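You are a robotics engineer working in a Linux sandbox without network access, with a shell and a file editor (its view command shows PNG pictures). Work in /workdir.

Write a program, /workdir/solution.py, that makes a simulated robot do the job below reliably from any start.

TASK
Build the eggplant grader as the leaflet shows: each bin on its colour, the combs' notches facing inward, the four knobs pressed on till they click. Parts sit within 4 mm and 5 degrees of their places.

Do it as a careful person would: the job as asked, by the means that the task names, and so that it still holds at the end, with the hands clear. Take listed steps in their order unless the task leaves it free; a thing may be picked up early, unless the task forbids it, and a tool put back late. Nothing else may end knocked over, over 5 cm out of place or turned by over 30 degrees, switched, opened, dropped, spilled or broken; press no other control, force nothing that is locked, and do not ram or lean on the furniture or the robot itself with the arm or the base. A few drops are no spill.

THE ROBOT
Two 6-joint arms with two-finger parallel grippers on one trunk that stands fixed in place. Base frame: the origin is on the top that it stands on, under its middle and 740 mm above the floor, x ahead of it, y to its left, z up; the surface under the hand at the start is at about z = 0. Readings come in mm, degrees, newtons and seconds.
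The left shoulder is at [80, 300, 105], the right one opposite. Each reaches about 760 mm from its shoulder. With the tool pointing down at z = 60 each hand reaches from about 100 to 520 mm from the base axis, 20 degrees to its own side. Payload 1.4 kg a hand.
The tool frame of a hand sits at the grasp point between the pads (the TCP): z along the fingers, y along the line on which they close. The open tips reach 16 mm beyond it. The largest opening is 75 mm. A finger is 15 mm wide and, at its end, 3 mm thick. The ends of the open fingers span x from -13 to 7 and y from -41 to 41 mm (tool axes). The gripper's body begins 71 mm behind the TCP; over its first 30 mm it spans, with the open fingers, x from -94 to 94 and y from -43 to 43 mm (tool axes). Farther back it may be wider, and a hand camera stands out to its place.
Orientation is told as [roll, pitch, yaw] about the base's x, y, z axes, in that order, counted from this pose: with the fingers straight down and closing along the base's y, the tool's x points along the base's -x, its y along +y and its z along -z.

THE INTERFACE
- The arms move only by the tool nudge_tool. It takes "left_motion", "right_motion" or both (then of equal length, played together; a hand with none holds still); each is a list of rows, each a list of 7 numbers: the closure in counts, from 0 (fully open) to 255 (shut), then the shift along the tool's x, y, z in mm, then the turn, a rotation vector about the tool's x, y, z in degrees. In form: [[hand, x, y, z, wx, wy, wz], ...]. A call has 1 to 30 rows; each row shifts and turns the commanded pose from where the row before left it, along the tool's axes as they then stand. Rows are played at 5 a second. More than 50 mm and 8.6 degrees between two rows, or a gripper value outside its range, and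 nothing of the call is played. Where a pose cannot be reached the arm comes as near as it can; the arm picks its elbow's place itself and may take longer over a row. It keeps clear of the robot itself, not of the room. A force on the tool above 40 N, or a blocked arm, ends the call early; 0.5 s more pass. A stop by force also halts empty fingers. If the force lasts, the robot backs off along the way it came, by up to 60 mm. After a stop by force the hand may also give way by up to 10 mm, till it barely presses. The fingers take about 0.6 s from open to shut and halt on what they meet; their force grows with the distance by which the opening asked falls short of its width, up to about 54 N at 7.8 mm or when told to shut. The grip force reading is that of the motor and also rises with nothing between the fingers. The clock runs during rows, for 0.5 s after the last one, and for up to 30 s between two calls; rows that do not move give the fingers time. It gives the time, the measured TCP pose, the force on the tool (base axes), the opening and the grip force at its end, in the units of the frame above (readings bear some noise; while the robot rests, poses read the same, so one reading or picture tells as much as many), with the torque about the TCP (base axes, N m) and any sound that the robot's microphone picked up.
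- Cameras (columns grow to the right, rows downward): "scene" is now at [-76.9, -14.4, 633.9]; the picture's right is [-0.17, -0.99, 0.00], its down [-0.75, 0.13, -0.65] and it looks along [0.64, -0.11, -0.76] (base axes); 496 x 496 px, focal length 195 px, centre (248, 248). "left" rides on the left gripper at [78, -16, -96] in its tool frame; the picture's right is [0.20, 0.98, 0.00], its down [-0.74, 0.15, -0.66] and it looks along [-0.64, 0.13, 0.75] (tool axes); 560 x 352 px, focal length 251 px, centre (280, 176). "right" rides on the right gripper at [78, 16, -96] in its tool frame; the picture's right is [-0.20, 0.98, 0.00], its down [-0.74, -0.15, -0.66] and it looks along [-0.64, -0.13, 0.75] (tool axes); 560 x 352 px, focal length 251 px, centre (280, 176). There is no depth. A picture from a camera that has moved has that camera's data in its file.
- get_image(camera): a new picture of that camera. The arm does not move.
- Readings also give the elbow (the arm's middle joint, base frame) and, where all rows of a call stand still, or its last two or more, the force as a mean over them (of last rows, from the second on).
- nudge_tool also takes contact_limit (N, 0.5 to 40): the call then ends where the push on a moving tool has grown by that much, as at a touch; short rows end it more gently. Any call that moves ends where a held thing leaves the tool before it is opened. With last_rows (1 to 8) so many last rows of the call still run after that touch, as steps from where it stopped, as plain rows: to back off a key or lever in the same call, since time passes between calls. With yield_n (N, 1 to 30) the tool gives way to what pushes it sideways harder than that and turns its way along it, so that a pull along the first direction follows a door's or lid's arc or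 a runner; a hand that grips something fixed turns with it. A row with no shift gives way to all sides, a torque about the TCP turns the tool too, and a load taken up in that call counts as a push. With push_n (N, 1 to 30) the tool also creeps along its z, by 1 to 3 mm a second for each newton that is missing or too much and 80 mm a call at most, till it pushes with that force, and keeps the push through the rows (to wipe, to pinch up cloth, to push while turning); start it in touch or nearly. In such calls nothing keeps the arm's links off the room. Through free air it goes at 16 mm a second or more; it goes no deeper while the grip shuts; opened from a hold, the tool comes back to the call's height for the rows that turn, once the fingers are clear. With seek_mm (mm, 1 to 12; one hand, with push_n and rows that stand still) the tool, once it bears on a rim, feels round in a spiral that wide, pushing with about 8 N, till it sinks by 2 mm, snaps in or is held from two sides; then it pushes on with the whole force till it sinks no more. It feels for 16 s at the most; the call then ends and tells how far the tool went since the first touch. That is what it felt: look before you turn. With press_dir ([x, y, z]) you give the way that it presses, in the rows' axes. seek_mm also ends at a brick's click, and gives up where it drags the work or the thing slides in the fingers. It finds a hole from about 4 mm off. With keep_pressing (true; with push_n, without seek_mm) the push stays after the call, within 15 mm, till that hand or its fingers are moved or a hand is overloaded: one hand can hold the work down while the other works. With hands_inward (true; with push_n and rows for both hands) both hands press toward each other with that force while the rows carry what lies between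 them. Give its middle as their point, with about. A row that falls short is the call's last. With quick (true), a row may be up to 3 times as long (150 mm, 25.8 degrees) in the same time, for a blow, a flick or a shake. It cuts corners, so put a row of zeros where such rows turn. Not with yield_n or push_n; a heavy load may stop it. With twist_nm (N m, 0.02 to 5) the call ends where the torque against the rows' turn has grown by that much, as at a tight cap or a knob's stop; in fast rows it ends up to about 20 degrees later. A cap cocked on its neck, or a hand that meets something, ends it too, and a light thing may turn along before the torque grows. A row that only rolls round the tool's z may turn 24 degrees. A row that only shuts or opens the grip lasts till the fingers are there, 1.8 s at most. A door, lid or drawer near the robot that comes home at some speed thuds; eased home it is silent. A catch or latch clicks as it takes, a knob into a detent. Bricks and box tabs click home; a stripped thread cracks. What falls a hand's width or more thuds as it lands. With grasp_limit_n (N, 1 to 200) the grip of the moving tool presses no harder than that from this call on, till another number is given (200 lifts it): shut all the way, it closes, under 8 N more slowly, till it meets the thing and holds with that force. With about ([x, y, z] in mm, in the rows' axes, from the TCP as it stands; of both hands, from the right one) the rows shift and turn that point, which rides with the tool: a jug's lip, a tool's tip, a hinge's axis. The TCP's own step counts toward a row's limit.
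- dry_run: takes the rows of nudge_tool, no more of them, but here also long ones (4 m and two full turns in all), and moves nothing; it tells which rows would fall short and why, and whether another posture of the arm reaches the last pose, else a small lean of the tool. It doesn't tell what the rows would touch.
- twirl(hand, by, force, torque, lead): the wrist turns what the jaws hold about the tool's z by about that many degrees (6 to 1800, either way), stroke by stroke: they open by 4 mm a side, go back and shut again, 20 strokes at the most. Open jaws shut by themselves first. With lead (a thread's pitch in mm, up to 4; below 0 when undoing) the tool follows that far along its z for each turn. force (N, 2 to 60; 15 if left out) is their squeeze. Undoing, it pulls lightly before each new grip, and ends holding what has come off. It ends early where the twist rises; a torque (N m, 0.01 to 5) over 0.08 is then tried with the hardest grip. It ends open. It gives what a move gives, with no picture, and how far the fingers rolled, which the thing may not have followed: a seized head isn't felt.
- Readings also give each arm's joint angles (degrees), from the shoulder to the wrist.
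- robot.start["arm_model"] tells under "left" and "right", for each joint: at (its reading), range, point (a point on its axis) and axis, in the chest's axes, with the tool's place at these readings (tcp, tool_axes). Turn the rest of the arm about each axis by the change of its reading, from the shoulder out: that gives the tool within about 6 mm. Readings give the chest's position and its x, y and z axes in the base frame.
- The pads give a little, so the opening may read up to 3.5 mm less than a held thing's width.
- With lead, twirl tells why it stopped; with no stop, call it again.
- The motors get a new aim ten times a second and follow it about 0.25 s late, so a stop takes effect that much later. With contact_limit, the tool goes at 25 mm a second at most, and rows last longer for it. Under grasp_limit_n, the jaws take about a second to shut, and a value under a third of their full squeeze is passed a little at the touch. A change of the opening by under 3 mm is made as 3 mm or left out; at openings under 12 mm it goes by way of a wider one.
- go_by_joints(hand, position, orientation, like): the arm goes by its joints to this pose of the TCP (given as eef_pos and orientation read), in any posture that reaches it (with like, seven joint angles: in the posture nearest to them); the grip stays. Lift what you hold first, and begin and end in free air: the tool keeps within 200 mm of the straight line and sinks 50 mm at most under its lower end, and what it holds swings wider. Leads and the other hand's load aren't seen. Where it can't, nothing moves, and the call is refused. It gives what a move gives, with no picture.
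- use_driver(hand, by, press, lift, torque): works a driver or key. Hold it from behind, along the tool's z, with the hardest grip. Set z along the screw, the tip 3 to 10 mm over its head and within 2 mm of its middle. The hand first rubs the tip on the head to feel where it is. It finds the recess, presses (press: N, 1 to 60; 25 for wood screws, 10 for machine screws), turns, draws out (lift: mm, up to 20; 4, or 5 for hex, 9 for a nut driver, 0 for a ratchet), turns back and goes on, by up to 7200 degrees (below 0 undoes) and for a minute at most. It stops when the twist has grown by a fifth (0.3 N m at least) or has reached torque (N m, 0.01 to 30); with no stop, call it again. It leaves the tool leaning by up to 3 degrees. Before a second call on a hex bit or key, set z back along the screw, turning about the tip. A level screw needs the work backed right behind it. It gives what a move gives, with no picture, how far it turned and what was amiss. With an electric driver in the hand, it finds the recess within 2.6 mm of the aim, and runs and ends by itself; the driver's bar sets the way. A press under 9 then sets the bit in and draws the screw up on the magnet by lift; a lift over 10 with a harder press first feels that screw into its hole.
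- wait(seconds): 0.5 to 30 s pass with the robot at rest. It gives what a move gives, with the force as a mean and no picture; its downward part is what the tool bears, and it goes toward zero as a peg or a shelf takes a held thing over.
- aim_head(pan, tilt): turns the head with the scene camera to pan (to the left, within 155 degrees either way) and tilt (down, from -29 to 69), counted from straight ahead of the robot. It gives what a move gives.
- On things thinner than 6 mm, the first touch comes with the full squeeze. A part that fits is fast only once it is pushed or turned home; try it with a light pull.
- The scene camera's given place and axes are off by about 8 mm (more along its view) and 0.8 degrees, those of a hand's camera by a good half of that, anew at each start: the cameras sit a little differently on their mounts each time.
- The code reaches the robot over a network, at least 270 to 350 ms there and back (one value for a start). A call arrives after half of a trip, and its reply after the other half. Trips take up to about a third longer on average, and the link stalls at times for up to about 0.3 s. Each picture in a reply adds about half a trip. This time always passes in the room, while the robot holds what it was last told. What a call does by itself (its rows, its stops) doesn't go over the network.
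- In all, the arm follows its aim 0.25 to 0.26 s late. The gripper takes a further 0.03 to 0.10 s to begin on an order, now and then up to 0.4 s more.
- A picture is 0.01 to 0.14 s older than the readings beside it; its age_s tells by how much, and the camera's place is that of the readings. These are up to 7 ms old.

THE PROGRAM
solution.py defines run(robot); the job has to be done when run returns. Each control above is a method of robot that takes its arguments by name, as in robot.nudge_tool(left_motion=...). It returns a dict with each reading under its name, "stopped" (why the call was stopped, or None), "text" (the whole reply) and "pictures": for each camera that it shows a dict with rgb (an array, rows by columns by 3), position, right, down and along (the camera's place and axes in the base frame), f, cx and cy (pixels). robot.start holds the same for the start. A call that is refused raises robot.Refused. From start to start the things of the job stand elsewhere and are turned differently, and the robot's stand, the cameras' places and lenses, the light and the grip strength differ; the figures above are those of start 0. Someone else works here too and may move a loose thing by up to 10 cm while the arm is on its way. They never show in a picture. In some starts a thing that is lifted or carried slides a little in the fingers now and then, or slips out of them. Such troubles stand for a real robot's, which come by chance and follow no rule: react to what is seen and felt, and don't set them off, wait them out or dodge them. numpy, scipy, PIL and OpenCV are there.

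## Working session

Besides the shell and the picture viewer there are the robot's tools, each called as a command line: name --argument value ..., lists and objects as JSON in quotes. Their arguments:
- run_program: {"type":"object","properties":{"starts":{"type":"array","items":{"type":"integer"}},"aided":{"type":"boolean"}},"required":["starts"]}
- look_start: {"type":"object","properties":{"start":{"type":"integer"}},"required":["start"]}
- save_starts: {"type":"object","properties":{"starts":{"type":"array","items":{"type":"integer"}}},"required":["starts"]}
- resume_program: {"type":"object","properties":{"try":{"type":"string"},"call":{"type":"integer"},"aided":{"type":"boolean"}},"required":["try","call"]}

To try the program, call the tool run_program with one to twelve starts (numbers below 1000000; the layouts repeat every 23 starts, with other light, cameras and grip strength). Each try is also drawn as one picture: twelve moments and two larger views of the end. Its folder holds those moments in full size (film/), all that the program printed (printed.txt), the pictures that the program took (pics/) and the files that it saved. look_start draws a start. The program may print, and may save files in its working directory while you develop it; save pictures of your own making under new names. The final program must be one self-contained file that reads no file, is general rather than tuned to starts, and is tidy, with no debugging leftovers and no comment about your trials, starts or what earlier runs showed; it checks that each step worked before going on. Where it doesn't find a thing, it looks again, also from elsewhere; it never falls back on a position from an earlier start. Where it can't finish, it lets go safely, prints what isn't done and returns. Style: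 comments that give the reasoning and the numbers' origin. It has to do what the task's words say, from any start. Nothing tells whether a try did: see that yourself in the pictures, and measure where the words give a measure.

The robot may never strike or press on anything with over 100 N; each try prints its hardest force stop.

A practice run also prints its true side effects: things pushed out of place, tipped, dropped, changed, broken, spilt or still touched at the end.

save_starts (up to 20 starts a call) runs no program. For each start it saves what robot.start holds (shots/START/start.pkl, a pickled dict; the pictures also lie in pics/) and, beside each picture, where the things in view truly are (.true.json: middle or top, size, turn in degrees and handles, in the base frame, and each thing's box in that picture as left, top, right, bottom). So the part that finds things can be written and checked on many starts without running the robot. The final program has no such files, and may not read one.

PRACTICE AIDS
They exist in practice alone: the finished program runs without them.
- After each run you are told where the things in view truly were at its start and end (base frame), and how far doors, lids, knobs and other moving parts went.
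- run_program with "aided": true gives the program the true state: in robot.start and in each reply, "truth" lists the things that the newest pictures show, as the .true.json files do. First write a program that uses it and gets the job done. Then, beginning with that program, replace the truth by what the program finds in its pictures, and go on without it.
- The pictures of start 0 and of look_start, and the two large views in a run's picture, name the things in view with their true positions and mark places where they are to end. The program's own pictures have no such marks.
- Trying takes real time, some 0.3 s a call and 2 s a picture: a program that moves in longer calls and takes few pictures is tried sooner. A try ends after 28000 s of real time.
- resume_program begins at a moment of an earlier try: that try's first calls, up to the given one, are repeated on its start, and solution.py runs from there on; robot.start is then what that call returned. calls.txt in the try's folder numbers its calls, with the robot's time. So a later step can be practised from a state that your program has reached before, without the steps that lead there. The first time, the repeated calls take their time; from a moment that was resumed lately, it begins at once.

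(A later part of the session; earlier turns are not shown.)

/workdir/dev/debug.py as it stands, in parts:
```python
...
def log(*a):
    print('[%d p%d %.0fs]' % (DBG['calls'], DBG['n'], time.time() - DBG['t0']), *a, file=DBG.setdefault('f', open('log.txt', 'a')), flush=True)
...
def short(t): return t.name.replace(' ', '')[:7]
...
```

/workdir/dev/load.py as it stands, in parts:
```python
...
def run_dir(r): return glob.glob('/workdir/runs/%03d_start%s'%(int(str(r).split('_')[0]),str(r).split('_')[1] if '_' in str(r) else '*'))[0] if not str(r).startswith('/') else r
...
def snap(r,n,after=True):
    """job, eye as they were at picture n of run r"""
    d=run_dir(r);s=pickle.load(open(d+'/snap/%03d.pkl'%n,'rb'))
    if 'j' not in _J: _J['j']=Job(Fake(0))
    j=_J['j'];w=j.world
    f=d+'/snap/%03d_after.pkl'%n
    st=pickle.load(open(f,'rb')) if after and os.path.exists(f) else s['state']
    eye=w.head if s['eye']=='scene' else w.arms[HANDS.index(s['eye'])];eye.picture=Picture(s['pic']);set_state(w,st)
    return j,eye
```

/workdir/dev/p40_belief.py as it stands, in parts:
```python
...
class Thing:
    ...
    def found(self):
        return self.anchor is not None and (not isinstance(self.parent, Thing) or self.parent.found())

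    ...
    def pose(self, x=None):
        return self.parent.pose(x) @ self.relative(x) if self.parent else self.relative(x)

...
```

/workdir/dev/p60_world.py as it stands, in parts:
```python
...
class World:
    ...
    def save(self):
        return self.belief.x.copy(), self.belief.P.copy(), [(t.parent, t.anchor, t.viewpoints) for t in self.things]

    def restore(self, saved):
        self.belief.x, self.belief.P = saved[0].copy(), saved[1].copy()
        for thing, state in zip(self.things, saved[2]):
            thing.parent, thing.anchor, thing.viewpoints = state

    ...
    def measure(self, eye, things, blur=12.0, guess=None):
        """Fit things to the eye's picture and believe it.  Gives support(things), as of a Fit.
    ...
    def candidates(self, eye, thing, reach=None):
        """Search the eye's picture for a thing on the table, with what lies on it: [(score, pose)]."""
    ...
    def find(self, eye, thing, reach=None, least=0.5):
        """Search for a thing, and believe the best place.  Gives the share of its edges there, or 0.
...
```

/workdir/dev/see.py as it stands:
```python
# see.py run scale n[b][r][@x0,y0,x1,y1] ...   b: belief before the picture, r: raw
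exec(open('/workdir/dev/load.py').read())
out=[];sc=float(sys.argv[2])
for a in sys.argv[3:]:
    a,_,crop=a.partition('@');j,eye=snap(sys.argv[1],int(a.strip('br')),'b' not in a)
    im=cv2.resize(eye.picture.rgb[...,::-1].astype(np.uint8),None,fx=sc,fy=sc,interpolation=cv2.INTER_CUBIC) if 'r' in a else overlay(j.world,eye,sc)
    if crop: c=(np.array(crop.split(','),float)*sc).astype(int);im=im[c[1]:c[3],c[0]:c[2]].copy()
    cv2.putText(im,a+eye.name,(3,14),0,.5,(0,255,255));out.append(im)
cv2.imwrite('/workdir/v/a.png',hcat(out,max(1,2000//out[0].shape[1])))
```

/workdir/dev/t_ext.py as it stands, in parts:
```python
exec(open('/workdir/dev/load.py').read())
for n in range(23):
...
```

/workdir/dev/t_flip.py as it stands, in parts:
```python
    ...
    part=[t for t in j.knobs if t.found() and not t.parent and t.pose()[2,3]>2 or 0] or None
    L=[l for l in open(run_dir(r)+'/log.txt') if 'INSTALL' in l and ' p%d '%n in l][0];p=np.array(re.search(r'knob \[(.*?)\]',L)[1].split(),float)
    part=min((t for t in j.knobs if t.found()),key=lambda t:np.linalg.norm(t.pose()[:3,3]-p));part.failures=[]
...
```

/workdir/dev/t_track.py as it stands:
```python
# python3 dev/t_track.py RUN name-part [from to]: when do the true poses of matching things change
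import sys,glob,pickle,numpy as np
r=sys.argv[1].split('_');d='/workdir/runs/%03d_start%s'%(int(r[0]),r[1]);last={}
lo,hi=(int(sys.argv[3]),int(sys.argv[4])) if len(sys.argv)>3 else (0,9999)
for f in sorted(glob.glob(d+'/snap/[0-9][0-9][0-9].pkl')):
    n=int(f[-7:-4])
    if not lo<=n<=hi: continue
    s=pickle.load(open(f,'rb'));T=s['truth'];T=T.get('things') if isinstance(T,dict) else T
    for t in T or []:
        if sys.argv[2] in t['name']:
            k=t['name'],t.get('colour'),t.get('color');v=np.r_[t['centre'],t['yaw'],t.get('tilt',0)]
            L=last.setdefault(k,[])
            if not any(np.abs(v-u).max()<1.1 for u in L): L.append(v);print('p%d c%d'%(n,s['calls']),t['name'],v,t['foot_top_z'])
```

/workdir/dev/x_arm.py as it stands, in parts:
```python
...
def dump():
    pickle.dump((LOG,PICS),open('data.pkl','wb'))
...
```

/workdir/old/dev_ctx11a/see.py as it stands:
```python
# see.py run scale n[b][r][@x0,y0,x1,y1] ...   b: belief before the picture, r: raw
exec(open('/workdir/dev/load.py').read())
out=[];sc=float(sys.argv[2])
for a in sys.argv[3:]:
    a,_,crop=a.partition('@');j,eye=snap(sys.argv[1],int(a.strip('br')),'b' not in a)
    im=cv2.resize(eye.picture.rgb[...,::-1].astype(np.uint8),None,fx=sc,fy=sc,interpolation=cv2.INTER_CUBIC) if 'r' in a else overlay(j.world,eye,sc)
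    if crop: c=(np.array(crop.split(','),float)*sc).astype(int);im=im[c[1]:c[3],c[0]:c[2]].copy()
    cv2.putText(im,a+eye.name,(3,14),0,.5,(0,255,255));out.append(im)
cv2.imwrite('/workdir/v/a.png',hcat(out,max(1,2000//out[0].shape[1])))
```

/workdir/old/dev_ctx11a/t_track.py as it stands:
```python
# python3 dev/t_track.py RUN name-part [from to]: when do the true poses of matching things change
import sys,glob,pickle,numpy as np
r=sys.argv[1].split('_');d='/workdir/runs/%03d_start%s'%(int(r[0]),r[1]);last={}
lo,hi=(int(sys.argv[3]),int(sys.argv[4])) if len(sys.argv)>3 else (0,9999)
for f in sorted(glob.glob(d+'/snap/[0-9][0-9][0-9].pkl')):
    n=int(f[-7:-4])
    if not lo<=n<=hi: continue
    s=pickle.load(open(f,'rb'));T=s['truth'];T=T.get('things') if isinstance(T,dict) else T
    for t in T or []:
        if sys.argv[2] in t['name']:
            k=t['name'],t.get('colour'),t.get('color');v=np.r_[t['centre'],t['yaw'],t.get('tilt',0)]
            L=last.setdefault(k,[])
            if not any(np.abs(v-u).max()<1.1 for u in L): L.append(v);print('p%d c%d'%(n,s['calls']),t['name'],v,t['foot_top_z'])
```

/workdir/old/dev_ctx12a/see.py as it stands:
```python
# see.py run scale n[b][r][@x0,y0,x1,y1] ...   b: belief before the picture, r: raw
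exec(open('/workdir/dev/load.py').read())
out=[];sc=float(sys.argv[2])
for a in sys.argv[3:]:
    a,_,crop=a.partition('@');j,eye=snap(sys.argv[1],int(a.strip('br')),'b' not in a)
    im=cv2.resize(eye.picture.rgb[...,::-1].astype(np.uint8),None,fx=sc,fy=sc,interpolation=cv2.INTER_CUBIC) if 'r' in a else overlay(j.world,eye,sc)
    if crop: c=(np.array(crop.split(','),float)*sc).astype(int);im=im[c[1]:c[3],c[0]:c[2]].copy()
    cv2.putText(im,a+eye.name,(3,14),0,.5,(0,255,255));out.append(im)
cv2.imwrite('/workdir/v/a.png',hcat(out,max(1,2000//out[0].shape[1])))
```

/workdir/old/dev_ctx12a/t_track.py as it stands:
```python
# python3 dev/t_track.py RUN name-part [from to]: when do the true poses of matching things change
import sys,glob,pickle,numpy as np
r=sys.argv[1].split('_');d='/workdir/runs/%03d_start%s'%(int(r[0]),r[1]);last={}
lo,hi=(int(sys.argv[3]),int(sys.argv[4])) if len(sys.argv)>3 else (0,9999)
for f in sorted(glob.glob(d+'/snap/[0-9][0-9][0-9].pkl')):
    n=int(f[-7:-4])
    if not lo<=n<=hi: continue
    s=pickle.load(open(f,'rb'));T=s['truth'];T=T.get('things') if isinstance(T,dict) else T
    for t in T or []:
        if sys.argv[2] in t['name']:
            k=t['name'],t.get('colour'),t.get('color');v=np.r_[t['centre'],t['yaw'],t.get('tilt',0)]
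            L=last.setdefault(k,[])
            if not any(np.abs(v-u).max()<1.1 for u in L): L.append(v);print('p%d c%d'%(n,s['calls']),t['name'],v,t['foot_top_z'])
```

```bash
cd /workdir; python3 dev/see.py 31_84 0.9 41 42 43 45 46 48; python3 dev/t_track.py 31_84 "size bin" 38 75 | head -30
```

```text
p38 c101 size bin [ 114. -478.   20.  -38.    0.] [0.0, 40.0]
p38 c101 size bin [ 278. -357.   20. -101.    0.] [0.0, 40.0]
p38 c101 size bin [ 283. -512.   20.   27.    0.] [0.0, 40.0]
p38 c101 size bin [ 496. -523.   20. -157.    0.] [0.0, 40.0]
p40 c110 size bin [  83. -531.   20.  -38.    0.] [0.0, 40.0]
p42 c117 size bin [  81. -529.   71.  -38.    1.] [51.0, 91.0]
p43 c120 size bin [441.  -6.  74.  93.   0.] [54.0, 94.0]
p44 c122 size bin [435. -10.  42.  96.   2.] [19.0, 66.0]
p45 c124 size bin [438. -11.  38.  96.   2.] [15.0, 61.0]
p46 c126 size bin [442.  -9.  38.  96.   1.] [16.0, 59.0]
p49 c146 size bin [441. -10.  39.  98.   4.] [14.0, 64.0]
p52 c190 size bin [439. -11.  39.  98.   4.] [14.0, 64.0]
p55 c202 size bin [437. -11.  39.  98.   3.] [14.0, 63.0]
p62 c237 size bin [435.  -8.  71.  98.   4.] [46.0, 96.0]
p63 c239 size bin [436. -11.  41.  99.   7.] [12.0, 70.0]
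p73 c388 size bin [ 200.  -28.   33. -169.    6.] [6.0, 61.0]
p74 c390 size bin [ 204.  -27.   28. -170.    6.] [0.0, 56.0]
p75 c397 size bin [ 204.  -26.   21. -170.    1.] [0.0, 43.0]
```

View /workdir/v/a.png

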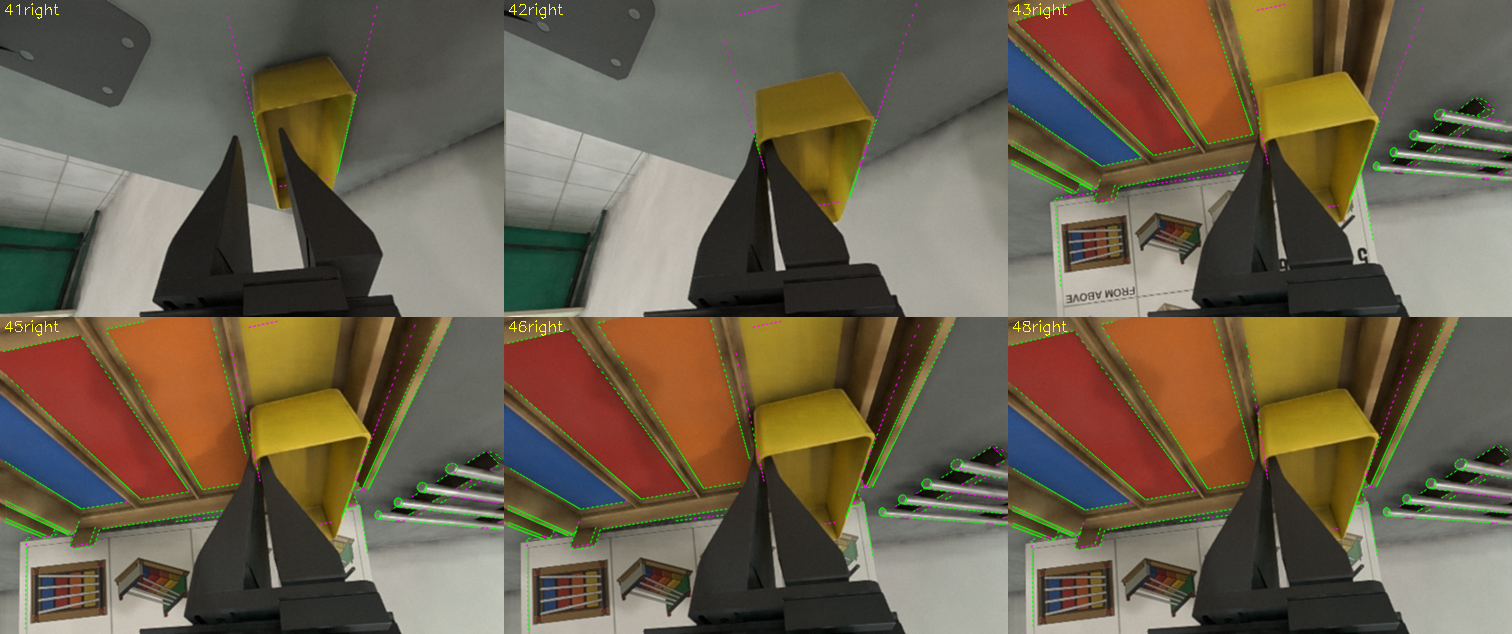

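```bash
cd /workdir; cat dev/t_moved.py; sed -n 1,175p dev/debug.py
```

```text
# things that were somewhere else when they were first picked than at the start
import sys,glob,pickle,numpy as np,re
for d in sorted(sum([glob.glob('/workdir/runs/%03d_start*'%int(r)) for r in sys.argv[1:]],[])):
    known={};out=[];counts={'size bin':4,'push knob':4,'keeper bar':2,'grading rod':4}
    for f in sorted(glob.glob(d+'/snap/[0-9][0-9][0-9].pkl')):
        s=pickle.load(open(f,'rb'));T=s['truth'];T=T.get('things') if isinstance(T,dict) else T
        for t in T or []:
            z=t.get('foot_top_z',[0])[0];c=np.array(t['centre'])
            if abs(z)>1.5: continue          # on the table only
            L=known.setdefault(t['name'],[])
            if not any(np.linalg.norm(c-u)<8 for u in L):
                L.append(c)
                if len(L)>counts.get(t['name'],1): out.append('p%d %s %s'%(int(f[-7:-4]),t['name'],c[:2].round()))
    print(d.split('/')[-1],'; '.join(out[:6]))


# ===== development only =====
import pickle, time, os, traceback
np.set_printoptions(precision=1, suppress=True, linewidth=200)
exec(open('/workdir/dev/draw.py').read())
DBG = dict(n=0, calls=0, t0=time.time(), pics=0)
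def log(*a):
    print('[%d p%d %.0fs]' % (DBG['calls'], DBG['n'], time.time() - DBG['t0']), *a, file=DBG.setdefault('f', open('log.txt', 'a')), flush=True)
def state(w):
    own = w.things + w.arms
    return dict(x=w.belief.x.copy(), P=w.belief.P.copy(),
                things=[(own.index(t.parent) if t.parent else None, t.anchor, t.confirmed, t.missed) for t in w.things], viewpoints=[list(t.viewpoints) for t in w.things], at_work=[own.index(t) for t in w.at_work],
                arms=[dict({k: np.copy(getattr(a, k)) for k in ('read', 'moments', 'lead', 'lag', 'command', 'given_mount')}, lift=a.lift, lifting=a.lifting, held_width=a.held_width, width=a.width, closure=a.closure,
                           command_known=a.command_known, held=own.index(a.held) if a.held else None) for a in w.arms], head=w.head.picture.camera)
def set_state(w, s):
    own = w.things + w.arms
    w.belief.x, w.belief.P = s['x'].copy(), s['P'].copy()
    for t, (p, a, c, m) in zip(w.things, s['things']):
        t.parent, t.anchor, t.confirmed, t.missed = (None if p is None else own[p]), a, c, m
    for t, v in zip(w.things, s.get('viewpoints', [[]] * 99)): t.viewpoints = list(v)
    w.at_work = [own[i] for i in s.get('at_work', [])]
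    for a, d in zip(w.arms, s['arms']):
        for k, v in d.items(): setattr(a, k, v)
        a.held = None if d['held'] is None else own[d['held']]
    w.head.picture.camera = s['head']
def begin(robot, resume=None):
    '''resume: (run folder name, calls)'''
    spy = Spy(robot)
    if resume:
        d = '/workdir/runs/' + resume[0]
        spy.start = pickle.load(open(d + '/start.pkl' if os.path.exists(d + '/start.pkl') else '/workdir/shots/%s/start.pkl' % d.split('start')[1], 'rb'))
    pickle.dump({k: v for k, v in spy.start.items()}, open('start.pkl', 'wb'))
    job = Job(spy)
    if resume:
        f = d + ('/after_%03d.pkl' % resume[1] if len(resume) == 2 else '/snap/%03d_after.pkl' % resume[2])
        set_state(job.world, pickle.load(open(f, 'rb'))); DBG['calls'] = resume[1]
    pickle.dump(state(job.world), open('first.pkl', 'wb')); DBG['world'] = job.world
    return job
def checkpoint(w):
    pickle.dump(state(w), open('after_%03d.pkl' % DBG['calls'], 'wb'))
class Spy:
    def __init__(s, r): s.r = r; s.start = r.start; s.Refused = r.Refused
    def __getattr__(s, name):
        def call(**k):
            DBG['calls'] += 1
            if DBG['calls'] > globals().get('CAP', 1500): raise RuntimeError('call cap')
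            r = getattr(s.r, name)(**k); DBG['last'] = r
            if r.get('stopped') or 'out of reach' in r['text'] or 'heard' in r['text']: log('CALL', name, r.get('stopped'), ' | '.join(l for l in r['text'].split('\n') if not l.startswith(('left_', 'right_', 'chest', 'head', 't:', 'left j', 'right j')))[:400])
            return r
        return call
def wrap_method(cls, name, after=None, before=None):
    f = getattr(cls, name)
    def g(self, *a, **k):
        if before: before(self, *a, **k)
        r = f(self, *a, **k)
        if after: after(self, r, *a, **k)
        return r
    setattr(cls, name, g)
def _snap(w, r, eye):
    DBG['n'] += 1
    os.makedirs('snap', exist_ok=True)
    d = DBG['last']['pictures'][eye.name]
    pickle.dump(dict(state=state(w), eye=eye.name, pic=d, calls=DBG['calls'], truth=DBG['last'].get('truth')), open('snap/%03d.pkl' % DBG['n'], 'wb'))
def _after(w, eye):
    pickle.dump(state(w), open('snap/%03d_after.pkl' % DBG['n'], 'wb'))
def short(t): return t.name.replace(' ', '')[:7]
TRUE_NAME = {'bin': 'size bin', 'comb': ('tall comb', 'short comb'), 'rod': 'grading rod', 'bar': 'keeper bar', 'knob': 'push knob'}
def versus(w, part, truth):
    '''true middle in the base's axes, estimate minus truth'''
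    if isinstance(truth, dict): truth = truth.get('things')
    for t in truth or []:
        if t['name'] == 'grader base': DBG['base'] = t
    if not truth or 'base' not in DBG or not part.found(): return ''
    B = flat(*DBG['base']['centre'][:2], DBG['base']['yaw']); mine = inv(w.things[1].pose()) @ part.pose()
    mid = apply(mine, (part.shape.low + part.shape.high) / 2)
    c = [(np.linalg.norm(apply(inv(B), t['centre']) - mid), i) for i, t in enumerate(truth) if t['name'] in TRUE_NAME[part.name.split()[-1]]]
    if not c or min(c)[0] > 40: return ''
    t = truth[min(c)[1]]; true = apply(inv(B), t['centre'])
    zs = apply(mine, part.shape.hull())[:, 2]
    return 'TRUE %s z%s tilt %s | est-true %s z %.1f %.1f' % (true, t['foot_top_z'], t['tilt'], mid - true, zs.min(), zs.max())
def _study(w, r, eye):
    for a in w.arms:
        if a.held: DBG['part'] = a.held
    v = versus(w, DBG['part'], DBG['last'].get('truth')) if 'part' in DBG else ''
    if v: log('        ', v)
    _after(w, eye); log('  look', eye.name, ' '.join(short(t) for t in w.things if t.seen), 'MISSED ' + ' '.join(short(t) for t in w.things if t.missed) if any(t.missed for t in w.things) else '')
def _find(w, r, eye, t, *a, **k):
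    _after(w, eye)
    if r: log('  found', t.name, eye.name, '%.2f' % r, t.pose()[:3, 3], '%.0f' % yaw_of(t.pose()))
if not globals().get('OFFLINE'):
    wrap_method(World, 'snap', _snap)
    wrap_method(World, 'study', _study)
    wrap_method(World, 'find', _find)
    wrap_method(World, 'sight_fingers', lambda w, r, arm: (_after(w, arm), log('  fingers', arm.name, r, w.belief.x[arm.mount])))
    wrap_method(World, 'align', lambda w, r, eye, t: (_after(w, eye), log('  align', eye.name, '%.2f' % r, w.belief.x[eye.offset], t.pose()[:3, 3])))
    _bp = best_pose
    def best_pose(gl, shape, *a):
        T, score = _bp(gl, shape, *a)
        log('  guess %.2f' % score, np.array([100 * g.score(T[None], 1.6)[0] for g in gl]).astype(int), apply(T, shape.middle()), 'yaw %.0f' % yaw_of(T), 'up', 10 * T[2, :3])
        return T, score
    def _located(s, r, part):
        _after(s.world, None); log(' LOCATED' if r else ' NOT LOCATED', part.name, versus(s.world, part, DBG['last'].get('truth')))
    wrap_method(Scout, 'locate', _located, before=lambda s, part: log(' locate', part.name, part.last_pose[:3, 3]))
    wrap_method(World, 'verify', lambda w, r, eye, t: r and (_after(w, eye), log('  confirmed', t.name, t.pose()[:3, 3], '%.0f' % yaw_of(t.pose()))))
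    wrap_method(Planner, 'route', lambda p, r, arm, goal, *a, **k: log('  route', arm.name, None if r is None else len(r), fk(arm.name, goal)[:3, 3]))
    wrap_method(Mishap, '__init__', lambda e, r, *a: log('MISHAP', *a))
def tool_info(T):
    return 'lean %.0f' % np.degrees(np.arccos(-T[2, 2]))
def _go(a, r, T, **k):
    d = difference(a.pose(), T)
    log('    go', a.name, r, 'err', d, 'F', a.force, 'w %.1f' % a.width)
def _ends_in(s, r, T):
    log('   ENDS IN', r, s.miss(T).ravel())
if not globals().get('OFFLINE'):
    wrap_method(Fitter, 'install', before=lambda f, part, seat: log('INSTALL', part.name, part.pose()[:3, 3], '->', seat.pose()[:3, 3]))
    wrap_method(Planner, 'move', lambda p, r, part, seat, *a: log(' move', None if not r else '%s cost %.1f %s %s grasp %s %s' % (r.arm.name, r.cost, 'direct' if r.seat is seat else 'via %s' % r.seat.T[:2, 3], tool_info(part.pose() @ r.grasp), apply(r.grasp, PINCH * UP), tool_info(r.seat.pose() @ r.alike @ r.grasp))))
    wrap_method(Arm, 'go', _go)
    wrap_method(Seat, 'ends_in', _ends_in)
    wrap_method(Fitter, '_sink', lambda f, r, part, arm, seat, end, miss: r and log('   HELD BACK', end, seat.miss(part.pose()).ravel()))
    wrap_method(Fitter, '_post_watcher', lambda f, r, part, arm, seat, unlike=(): len(unlike) and log('   REPOST', r))
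    wrap_method(Fitter, '_hover', lambda f, r, part, arm, seat, end, miss, eye: log('   hover', end, 'aim', miss[end], 'is', seat.miss(part.pose()).ravel()))
    wrap_method(Fitter, '_take_hold', before=lambda f, arm, part, move: log('  held width %.1f' % arm.width, untwist(inv(arm.pose()) @ part.pose() @ move.grasp)))
    wrap_method(World, 'verdict', lambda w, r, eye, part, seat: r and log(' verdict' if r > 0 else ' AGAINST', eye.name, part.name, versus(w, part, DBG['last'].get('truth'))))
    wrap_method(Fitter, 'inspect', lambda f, r, seats, *a: log(' SITS', [bool(s.part) for s in seats]))
    wrap_method(Fitter, 'install', lambda f, r, part, seat: pickle.dump(state(f.world), open('after_%03d.pkl' % DBG['calls'], 'wb')))
# ----- event recorder: everything that changes the belief, so that runs can be replayed offline
EVENTS = []
def _ref(w, v):
    own = w.things + w.arms + [w.head, w]
    for i, o in enumerate(own):
        if v is o: return ('@', i)
    if isinstance(v, Move): return ('@move', _ref(w, v.arm), v.grasp, v.alike)
    if isinstance(v, list) and v and isinstance(v[0], Thing): return ('@list', [_ref(w, t) for t in v])
    if isinstance(v, dict): return {k: x for k, x in v.items() if k not in ('pictures', 'truth', 'text')}
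    if isinstance(v, Fitter): return ('@fitter',)
    if isinstance(v, Seat): return None
    return v
def _deref(job, v):
    w = job.world
    if isinstance(v, tuple) and v and isinstance(v[0], str):
        if v[0] == '@': return (w.things + w.arms + [w.head, w])[v[1]]
        if v[0] == '@move': return Move(0, _deref(job, v[1]), v[2], v[3], None)
        if v[0] == '@list': return [_deref(job, t) for t in v[1]]
        if v[0] == '@fitter': return job.fitter
    return v
def record(cls, name):
    f = getattr(cls, name)
    def g(self, *a, **k):
        w = DBG.get('world')
        if w and not DBG.get('depth'):
            EVENTS.append(dict(name=name, args=[_ref(w, v) for v in (self,) + a], kw={n: _ref(w, v) for n, v in k.items()}, calls=DBG['calls'], n=DBG['n'],
                               held=[_ref(w, x.held) for x in w.arms], at_work=[_ref(w, t) for t in w.at_work],
                               found=[t.anchor is not None for t in w.things], confirmed=[t.confirmed for t in w.things]))
        DBG['depth'] = DBG.get('depth', 0) + 1
        try: return f(self, *a, **k)
        finally: DBG['depth'] -= 1
    setattr(cls, name, g)
if not globals().get('OFFLINE'):
    for c, names in ((World, 'note snap study find verify verdict align sight_fingers'), (Fitter, '_take_hold'), (Thing, 'put attach loosen rests_at forget')):
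        for name in names.split(): record(c, name)
def save_events():
    pickle.dump(EVENTS, open('events.pkl', 'wb'))

def shifted(T, d): return pose(T[:3, 3] + d, T[:3, :3])
def tool_pose(p, yaw=0.0, lean=0.0, roll=0.0): return pose(p, rot("z", yaw) @ rot("y", -lean) @ rot("x", roll) @ DOWN)
```

```bash
cd /workdir; cat > dev/t_slide.py <<'E'
# for the first look of each pick: share as believed, and what a local search finds
exec(open('/workdir/dev/load.py').read())
def picks(r):
    L=open(run_dir(r)+'/log.txt').read().split('\n');want=False
    for l in L:
        m=re.match(r'\[(\d+) p(\d+) \d+s\]\s+(\S+) ?(\S*)',l)
        if not m: continue
        if m[3]=='move' and m[4]!='None': want=2
        elif m[3]=='look' and want: yield int(m[2]),want;want-=1
rows=[]
for r in sys.argv[1:]:
    for n,k in picks(r):
        if k!=2: continue
        j,eye=snap(r,n);w=j.world;s=pickle.load(open(run_dir(r)+'/snap/%03d.pkl'%n,'rb'))['state']
        if len(s['at_work'])!=1: continue
        part=w.things[s['at_work'][0]]
        if not isinstance(part,Part) or not part.found() or part.missed: continue
        T=part.pose();saved=w.save();t0=time.time()
        count,share=w.measure(eye,[part],4.0)();w.restore(saved)
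        peaks=w.candidates(eye,part,110);near=[p[0] for p in peaks if np.linalg.norm((p[1]-T)[:2,3])<10]
        got=w.find(eye,part,reach=110);d=np.linalg.norm((part.pose()-T)[:2,3]);w.restore(saved)
        rows.append((r,n,short(part),bool(part.parent),count,share,peaks[0][0],np.linalg.norm((peaks[0][1]-T)[:2,3]),near[0] if near else 0,got,d,time.time()-t0))
pickle.dump(rows,open('/tmp/slide_%s.pkl'%sys.argv[1],'wb'))
E
(OMP_NUM_THREADS=1 python3 dev/t_slide.py 31_82 31_83 31_84 31_85 31_86 31_87 30_70 30_71 30_73 30_74 30_75 > /tmp/s1.txt 2>&1 &); OMP_NUM_THREADS=1 python3 dev/t_slide.py 31_88 31_89 31_90 31_91 31_92 31_100 30_76 30_77 30_78 30_79 30_80 30_81; sleep 20; cat /tmp/s1.txt; python3 - <<'E'
import pickle,glob,numpy as np
R=sum([pickle.load(open(f,'rb')) for f in glob.glob('/tmp/slide_*.pkl')],[]);print(len(R),'time',np.mean([r[-1] for r in R]))
for k in sorted({r[2] for r in R}):
    s=np.array([r[5] for r in R if r[2]==k]);print(k,len(s),np.percentile(s,[0,5,25,50]).round(2))
for r in R:
    if r[10]>10 and r[9]>0: print('%s p%d %s par %d n %d share %.2f | peak %.2f at %.0f near %.2f | got %.2f d %.0f'%r[:11])
E
```

```text
458 time 0.3897827926160987
bluebin 23 [0.78 0.79 0.85 0.88]
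greenco 24 [0.69 0.7  0.74 0.77]
keeperb 83 [0.62 0.74 0.86 0.88]
knob 135 [0.51 0.83 0.9  0.92]
orangeb 26 [0.62 0.65 0.85 0.88]
redbin 24 [0.75 0.84 0.87 0.89]
rod 93 [0.52 0.69 0.81 0.86]
whiteco 26 [0.81 0.84 0.85 0.86]
yellowb 24 [0.53 0.8  0.86 0.89]
31_88 p64 greenco par 1 n 189 share 0.79 | peak 0.91 at 35 near 0.00 | got 0.60 d 20
31_88 p90 rod par 1 n 134 share 0.83 | peak 0.69 at 42 near 0.64 | got 0.90 d 28
31_88 p107 rod par 1 n 136 share 0.92 | peak 0.67 at 29 near 0.00 | got 0.89 d 37
31_88 p120 rod par 1 n 138 share 0.85 | peak 0.71 at 43 near 0.00 | got 0.89 d 54
31_88 p134 rod par 1 n 173 share 0.89 | peak 0.74 at 43 near 0.00 | got 0.88 d 52
31_89 p73 whiteco par 1 n 205 share 0.86 | peak 0.68 at 46 near 0.00 | got 0.57 d 41
31_89 p100 rod par 1 n 177 share 0.83 | peak 0.71 at 94 near 0.62 | got 0.82 d 37
31_89 p113 rod par 1 n 164 share 0.73 | peak 0.66 at 51 near 0.00 | got 0.87 d 38
31_89 p125 rod par 1 n 155 share 0.71 | peak 0.66 at 71 near 0.00 | got 0.84 d 59
31_90 p32 orangeb par 0 n 87 share 0.86 | peak 0.49 at 21 near 0.00 | got 0.60 d 22
31_90 p60 greenco par 1 n 204 share 0.75 | peak 0.90 at 31 near 0.00 | got 0.55 d 26
31_90 p73 whiteco par 1 n 221 share 0.85 | peak 0.60 at 69 near 0.00 | got 0.54 d 63
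31_90 p86 rod par 1 n 141 share 0.92 | peak 0.67 at 28 near 0.67 | got 0.85 d 23
31_90 p99 rod par 1 n 144 share 0.83 | peak 0.66 at 31 near 0.00 | got 0.88 d 31
31_90 p125 rod par 1 n 151 share 0.88 | peak 0.67 at 19 near 0.64 | got 0.88 d 13
31_90 p147 rod par 0 n 203 share 0.52 | peak 0.45 at 62 near 0.00 | got 0.56 d 66
31_90 p172 rod par 0 n 196 share 0.56 | peak 0.45 at 92 near 0.00 | got 0.57 d 92
31_91 p56 greenco par 1 n 191 share 0.82 | peak 0.78 at 23 near 0.65 | got 0.56 d 20
31_91 p89 rod par 1 n 144 share 0.86 | peak 0.59 at 85 near 0.00 | got 0.88 d 56
31_91 p101 rod par 1 n 185 share 0.92 | peak 0.73 at 53 near 0.00 | got 0.82 d 33
31_91 p113 rod par 1 n 190 share 0.89 | peak 0.73 at 23 near 0.00 | got 0.86 d 50
31_91 p125 rod par 1 n 170 share 0.80 | peak 0.60 at 17 near 0.00 | got 0.89 d 33
31_92 p66 greenco par 1 n 202 share 0.72 | peak 0.80 at 28 near 0.00 | got 0.54 d 21
31_92 p78 whiteco par 1 n 205 share 0.86 | peak 0.66 at 38 near 0.00 | got 0.69 d 39
31_100 p64 greenco par 1 n 198 share 0.80 | peak 0.80 at 27 near 0.00 | got 0.59 d 22
31_100 p92 rod par 1 n 122 share 0.86 | peak 0.73 at 50 near 0.00 | got 0.91 d 33
31_100 p104 rod par 1 n 168 share 0.92 | peak 0.73 at 36 near 0.00 | got 0.90 d 33
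31_100 p116 rod par 1 n 126 share 0.86 | peak 0.67 at 74 near 0.00 | got 0.90 d 53
31_100 p129 rod par 1 n 121 share 0.76 | peak 0.67 at 71 near 0.00 | got 0.80 d 70
30_76 p57 greenco par 1 n 181 share 0.79 | peak 0.80 at 18 near 0.59 | got 0.60 d 16
30_76 p76 whiteco par 0 n 178 share 0.90 | peak 0.71 at 10 near 0.00 | got 0.65 d 41
30_76 p83 whiteco par 0 n 197 share 0.86 | peak 0.71 at 35 near 0.00 | got 0.71 d 38
30_76 p98 rod par 1 n 124 share 0.88 | peak 0.67 at 27 near 0.00 | got 0.89 d 29
30_76 p110 rod par 1 n 160 share 0.85 | peak 0.73 at 11 near 0.00 | got 0.80 d 22
30_76 p122 rod par 1 n 124 share 0.89 | peak 0.67 at 19 near 0.67 | got 0.86 d 24
30_76 p134 rod par 1 n 141 share 0.91 | peak 0.68 at 19 near 0.66 | got 0.88 d 31
30_77 p61 greenco par 1 n 208 share 0.75 | peak 0.80 at 22 near 0.00 | got 0.58 d 22
30_77 p73 whiteco par 1 n 200 share 0.87 | peak 0.64 at 82 near 0.00 | got 0.64 d 43
30_77 p90 rod par 1 n 155 share 0.88 | peak 0.72 at 50 near 0.00 | got 0.91 d 34
30_77 p102 rod par 1 n 208 share 0.90 | peak 0.63 at 50 near 0.00 | got 0.88 d 50
30_77 p115 rod par 1 n 229 share 0.87 | peak 0.71 at 48 near 0.62 | got 0.88 d 48
30_77 p127 rod par 1 n 223 share 0.81 | peak 0.72 at 48 near 0.00 | got 0.86 d 47
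30_77 p167 keeperb par 0 n 170 share 0.84 | peak 0.49 at 110 near 0.00 | got 0.56 d 41
30_78 p86 greenco par 1 n 141 share 0.86 | peak 0.75 at 38 near 0.58 | got 0.54 d 37
30_78 p128 rod par 1 n 179 share 0.80 | peak 0.73 at 27 near 0.00 | got 0.89 d 23
30_78 p141 rod par 1 n 179 share 0.76 | peak 0.73 at 28 near 0.00 | got 0.88 d 25
30_78 p153 rod par 1 n 153 share 0.86 | peak 0.85 at 47 near 0.00 | got 0.90 d 35
30_78 p165 rod par 1 n 206 share 0.72 | peak 0.85 at 46 near 0.65 | got 0.86 d 36
30_79 p37 orangeb par 0 n 83 share 0.88 | peak 0.43 at 21 near 0.37 | got 0.58 d 19
30_79 p75 whiteco par 1 n 192 share 0.89 | peak 0.73 at 62 near 0.00 | got 0.62 d 58
30_79 p90 rod par 1 n 116 share 0.90 | peak 0.60 at 93 near 0.00 | got 0.83 d 88
30_79 p102 rod par 1 n 145 share 0.84 | peak 0.64 at 22 near 0.00 | got 0.81 d 21
30_79 p114 rod par 1 n 169 share 0.86 | peak 0.60 at 75 near 0.56 | got 0.89 d 14
30_79 p128 rod par 1 n 173 share 0.83 | peak 0.65 at 71 near 0.00 | got 0.62 d 122
30_79 p185 keeperb par 0 n 178 share 0.62 | peak 0.71 at 18 near 0.00 | got 0.60 d 19
30_80 p30 orangeb par 0 n 87 share 0.88 | peak 0.43 at 21 near 0.40 | got 0.58 d 20
30_80 p57 greenco par 1 n 214 share 0.76 | peak 0.88 at 38 near 0.00 | got 0.53 d 32
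30_80 p70 whiteco par 1 n 184 share 0.90 | peak 0.71 at 10 near 0.00 | got 0.65 d 38
30_80 p87 rod par 1 n 109 share 0.83 | peak 0.60 at 88 near 0.60 | got 0.91 d 19
30_80 p99 rod par 1 n 171 share 0.82 | peak 0.71 at 15 near 0.00 | got 0.90 d 25
30_80 p123 rod par 1 n 123 share 0.87 | peak 0.66 at 17 near 0.00 | got 0.84 d 18
30_81 p53 orangeb par 0 n 84 share 0.85 | peak 0.45 at 21 near 0.38 | got 0.62 d 20
30_81 p81 greenco par 1 n 194 share 0.73 | peak 0.90 at 35 near 0.00 | got 0.51 d 29
30_81 p93 whiteco par 1 n 218 share 0.81 | peak 0.59 at 38 near 0.54 | got 0.67 d 41
30_81 p107 rod par 1 n 155 share 0.79 | peak 0.66 at 12 near 0.63 | got 0.85 d 23
30_81 p119 rod par 1 n 180 share 0.84 | peak 0.69 at 49 near 0.67 | got 0.88 d 11
30_81 p131 rod par 1 n 188 share 0.91 | peak 0.60 at 52 near 0.00 | got 0.86 d 53
30_81 p143 rod par 1 n 111 share 0.87 | peak 0.71 at 81 near 0.00 | got 0.93 d 26
31_82 p57 greenco par 1 n 209 share 0.77 | peak 0.80 at 27 near 0.59 | got 0.63 d 21
31_82 p69 whiteco par 1 n 202 share 0.87 | peak 0.66 at 38 near 0.00 | got 0.59 d 39
31_82 p97 rod par 1 n 227 share 0.83 | peak 0.73 at 22 near 0.00 | got 0.89 d 45
31_82 p109 rod par 1 n 234 share 0.75 | peak 0.80 at 76 near 0.00 | got 0.83 d 70
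31_82 p122 rod par 1 n 227 share 0.91 | peak 0.83 at 47 near 0.00 | got 0.91 d 36
31_83 p55 greenco par 1 n 195 share 0.71 | peak 0.97 at 35 near 0.00 | got 0.51 d 30
31_83 p67 whiteco par 1 n 196 share 0.87 | peak 0.76 at 38 near 0.00 | got 0.68 d 36
31_83 p86 rod par 1 n 129 share 0.90 | peak 0.67 at 25 near 0.00 | got 0.85 d 20
31_83 p93 rod par 0 n 145 share 0.66 | peak 0.67 at 26 near 0.00 | got 0.71 d 26
31_83 p106 rod par 1 n 133 share 0.90 | peak 0.62 at 130 near 0.00 | got 0.91 d 48
31_83 p118 rod par 1 n 150 share 0.78 | peak 0.72 at 56 near 0.00 | got 0.88 d 43
31_83 p130 rod par 1 n 152 share 0.72 | peak 0.73 at 35 near 0.00 | got 0.85 d 34
31_84 p40 yellowb par 0 n 80 share 0.53 | peak 0.64 at 60 near 0.00 | got 0.75 d 57
31_84 p181 greenco par 1 n 212 share 0.78 | peak 0.87 at 33 near 0.55 | got 0.60 d 25
31_84 p193 whiteco par 1 n 201 share 0.88 | peak 0.70 at 21 near 0.00 | got 0.72 d 40
31_84 p208 rod par 1 n 199 share 0.85 | peak 0.78 at 47 near 0.67 | got 0.88 d 29
31_84 p221 rod par 1 n 217 share 0.78 | peak 0.74 at 85 near 0.00 | got 0.85 d 20
31_84 p235 rod par 1 n 203 share 0.87 | peak 0.82 at 47 near 0.00 | got 0.89 d 36
31_84 p249 rod par 1 n 158 share 0.80 | peak 0.70 at 48 near 0.00 | got 0.87 d 39
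31_85 p28 orangeb par 0 n 83 share 0.89 | peak 0.45 at 21 near 0.37 | got 0.68 d 19
31_85 p54 greenco par 1 n 187 share 0.81 | peak 0.97 at 27 near 0.65 | got 0.53 d 24
31_85 p66 whiteco par 1 n 197 share 0.86 | peak 0.69 at 38 near 0.00 | got 0.63 d 39
31_85 p80 rod par 1 n 109 share 0.90 | peak 0.68 at 135 near 0.00 | got 0.85 d 86
31_85 p93 rod par 1 n 123 share 0.87 | peak 0.63 at 57 near 0.00 | got 0.75 d 68
31_85 p105 rod par 1 n 123 share 0.88 | peak 0.73 at 44 near 0.00 | got 0.85 d 44
31_85 p118 rod par 1 n 126 share 0.91 | peak 0.67 at 38 near 0.00 | got 0.66 d 38
31_86 p62 greenco par 1 n 188 share 0.81 | peak 0.81 at 35 near 0.00 | got 0.53 d 29
31_86 p74 whiteco par 1 n 211 share 0.89 | peak 0.68 at 38 near 0.00 | got 0.68 d 42
31_86 p89 rod par 1 n 101 share 0.86 | peak 0.60 at 81 near 0.00 | got 0.83 d 86
31_86 p101 rod par 1 n 115 share 0.91 | peak 0.59 at 69 near 0.00 | got 0.79 d 74
31_86 p113 rod par 1 n 80 share 0.89 | peak 0.70 at 105 near 0.00 | got 0.66 d 108
31_86 p125 rod par 1 n 116 share 0.81 | peak 0.60 at 60 near 0.00 | got 0.83 d 65
31_87 p73 greenco par 1 n 199 share 0.77 | peak 1.00 at 30 near 0.00 | got 0.58 d 25
31_87 p85 whiteco par 1 n 208 share 0.84 | peak 0.70 at 46 near 0.65 | got 0.71 d 42
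31_87 p103 rod par 1 n 135 share 0.88 | peak 0.71 at 85 near 0.67 | got 0.84 d 16
31_87 p115 rod par 1 n 188 share 0.84 | peak 0.70 at 82 near 0.67 | got 0.87 d 31
31_87 p127 rod par 1 n 148 share 0.86 | peak 0.76 at 91 near 0.00 | got 0.89 d 39
31_87 p171 keeperb par 0 n 301 share 0.92 | peak 0.73 at 16 near 0.67 | got 0.89 d 11
30_70 p56 greenco par 1 n 200 share 0.70 | peak 0.79 at 34 near 0.00 | got 0.56 d 29
30_70 p69 whiteco par 1 n 203 share 0.83 | peak 0.67 at 74 near 0.00 | got 0.56 d 67
30_70 p84 rod par 1 n 142 share 0.80 | peak 0.60 at 84 near 0.53 | got 0.87 d 49
30_70 p98 rod par 1 n 175 share 0.87 | peak 0.60 at 90 near 0.00 | got 0.88 d 59
30_70 p110 rod par 1 n 183 share 0.83 | peak 0.63 at 13 near 0.00 | got 0.89 d 71
30_70 p118 rod par 0 n 175 share 0.87 | peak 0.66 at 25 near 0.00 | got 0.84 d 18
30_70 p130 rod par 1 n 124 share 0.87 | peak 0.60 at 103 near 0.00 | got 0.89 d 31
30_71 p71 greenco par 1 n 203 share 0.79 | peak 0.92 at 26 near 0.60 | got 0.58 d 21
30_71 p84 whiteco par 1 n 190 share 0.84 | peak 0.63 at 50 near 0.00 | got 0.66 d 32
30_71 p99 rod par 1 n 149 share 0.82 | peak 0.68 at 110 near 0.64 | got 0.87 d 29
30_71 p111 rod par 1 n 159 share 0.85 | peak 0.67 at 29 near 0.00 | got 0.86 d 24
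30_71 p123 rod par 1 n 137 share 0.92 | peak 0.67 at 27 near 0.60 | got 0.81 d 14
30_71 p135 rod par 1 n 95 share 0.89 | peak 0.66 at 36 near 0.00 | got 0.93 d 37
30_71 p156 keeperb par 0 n 158 share 0.92 | peak 0.73 at 7 near 0.73 | got 0.75 d 18
30_73 p60 greenco par 1 n 201 share 0.72 | peak 0.79 at 31 near 0.00 | got 0.59 d 29
30_73 p73 whiteco par 1 n 198 share 0.89 | peak 0.71 at 42 near 0.00 | got 0.70 d 39
30_73 p87 rod par 1 n 150 share 0.88 | peak 0.60 at 73 near 0.00 | got 0.90 d 29
30_73 p99 rod par 1 n 148 share 0.86 | peak 0.67 at 7 near 0.67 | got 0.88 d 59
30_73 p111 rod par 1 n 199 share 0.85 | peak 0.63 at 52 near 0.00 | got 0.84 d 51
30_73 p123 rod par 1 n 234 share 0.81 | peak 0.65 at 18 near 0.00 | got 0.84 d 48
30_74 p53 greenco par 1 n 224 share 0.89 | peak 0.80 at 30 near 0.00 | got 0.63 d 23
30_74 p81 rod par 1 n 238 share 0.92 | peak 0.65 at 6 near 0.65 | got 0.90 d 57
30_74 p95 rod par 1 n 274 share 0.88 | peak 0.66 at 48 near 0.00 | got 0.88 d 48
30_74 p107 rod par 1 n 259 share 0.90 | peak 0.72 at 52 near 0.00 | got 0.88 d 52
30_74 p119 rod par 1 n 280 share 0.81 | peak 0.69 at 52 near 0.65 | got 0.89 d 52
30_74 p126 rod par 0 n 272 share 0.88 | peak 0.64 at 50 near 0.00 | got 0.89 d 49
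30_75 p41 orangeb par 0 n 81 share 0.90 | peak 0.49 at 21 near 0.41 | got 0.57 d 23
30_75 p71 greenco par 1 n 200 share 0.74 | peak 0.90 at 31 near 0.59 | got 0.53 d 18
30_75 p84 whiteco par 1 n 194 share 0.86 | peak 0.73 at 6 near 0.73 | got 0.70 d 40
30_75 p98 rod par 1 n 147 share 0.83 | peak 0.73 at 42 near 0.65 | got 0.89 d 31
30_75 p110 rod par 1 n 151 share 0.75 | peak 0.73 at 48 near 0.63 | got 0.88 d 42
30_75 p122 rod par 1 n 156 share 0.87 | peak 0.68 at 109 near 0.67 | got 0.87 d 26
30_75 p134 rod par 1 n 157 share 0.66 | peak 0.67 at 36 near 0.00 | got 0.77 d 48
30_75 p148 keeperb par 0 n 166 share 0.86 | peak 0.87 at 15 near 0.74 | got 0.76 d 14
```

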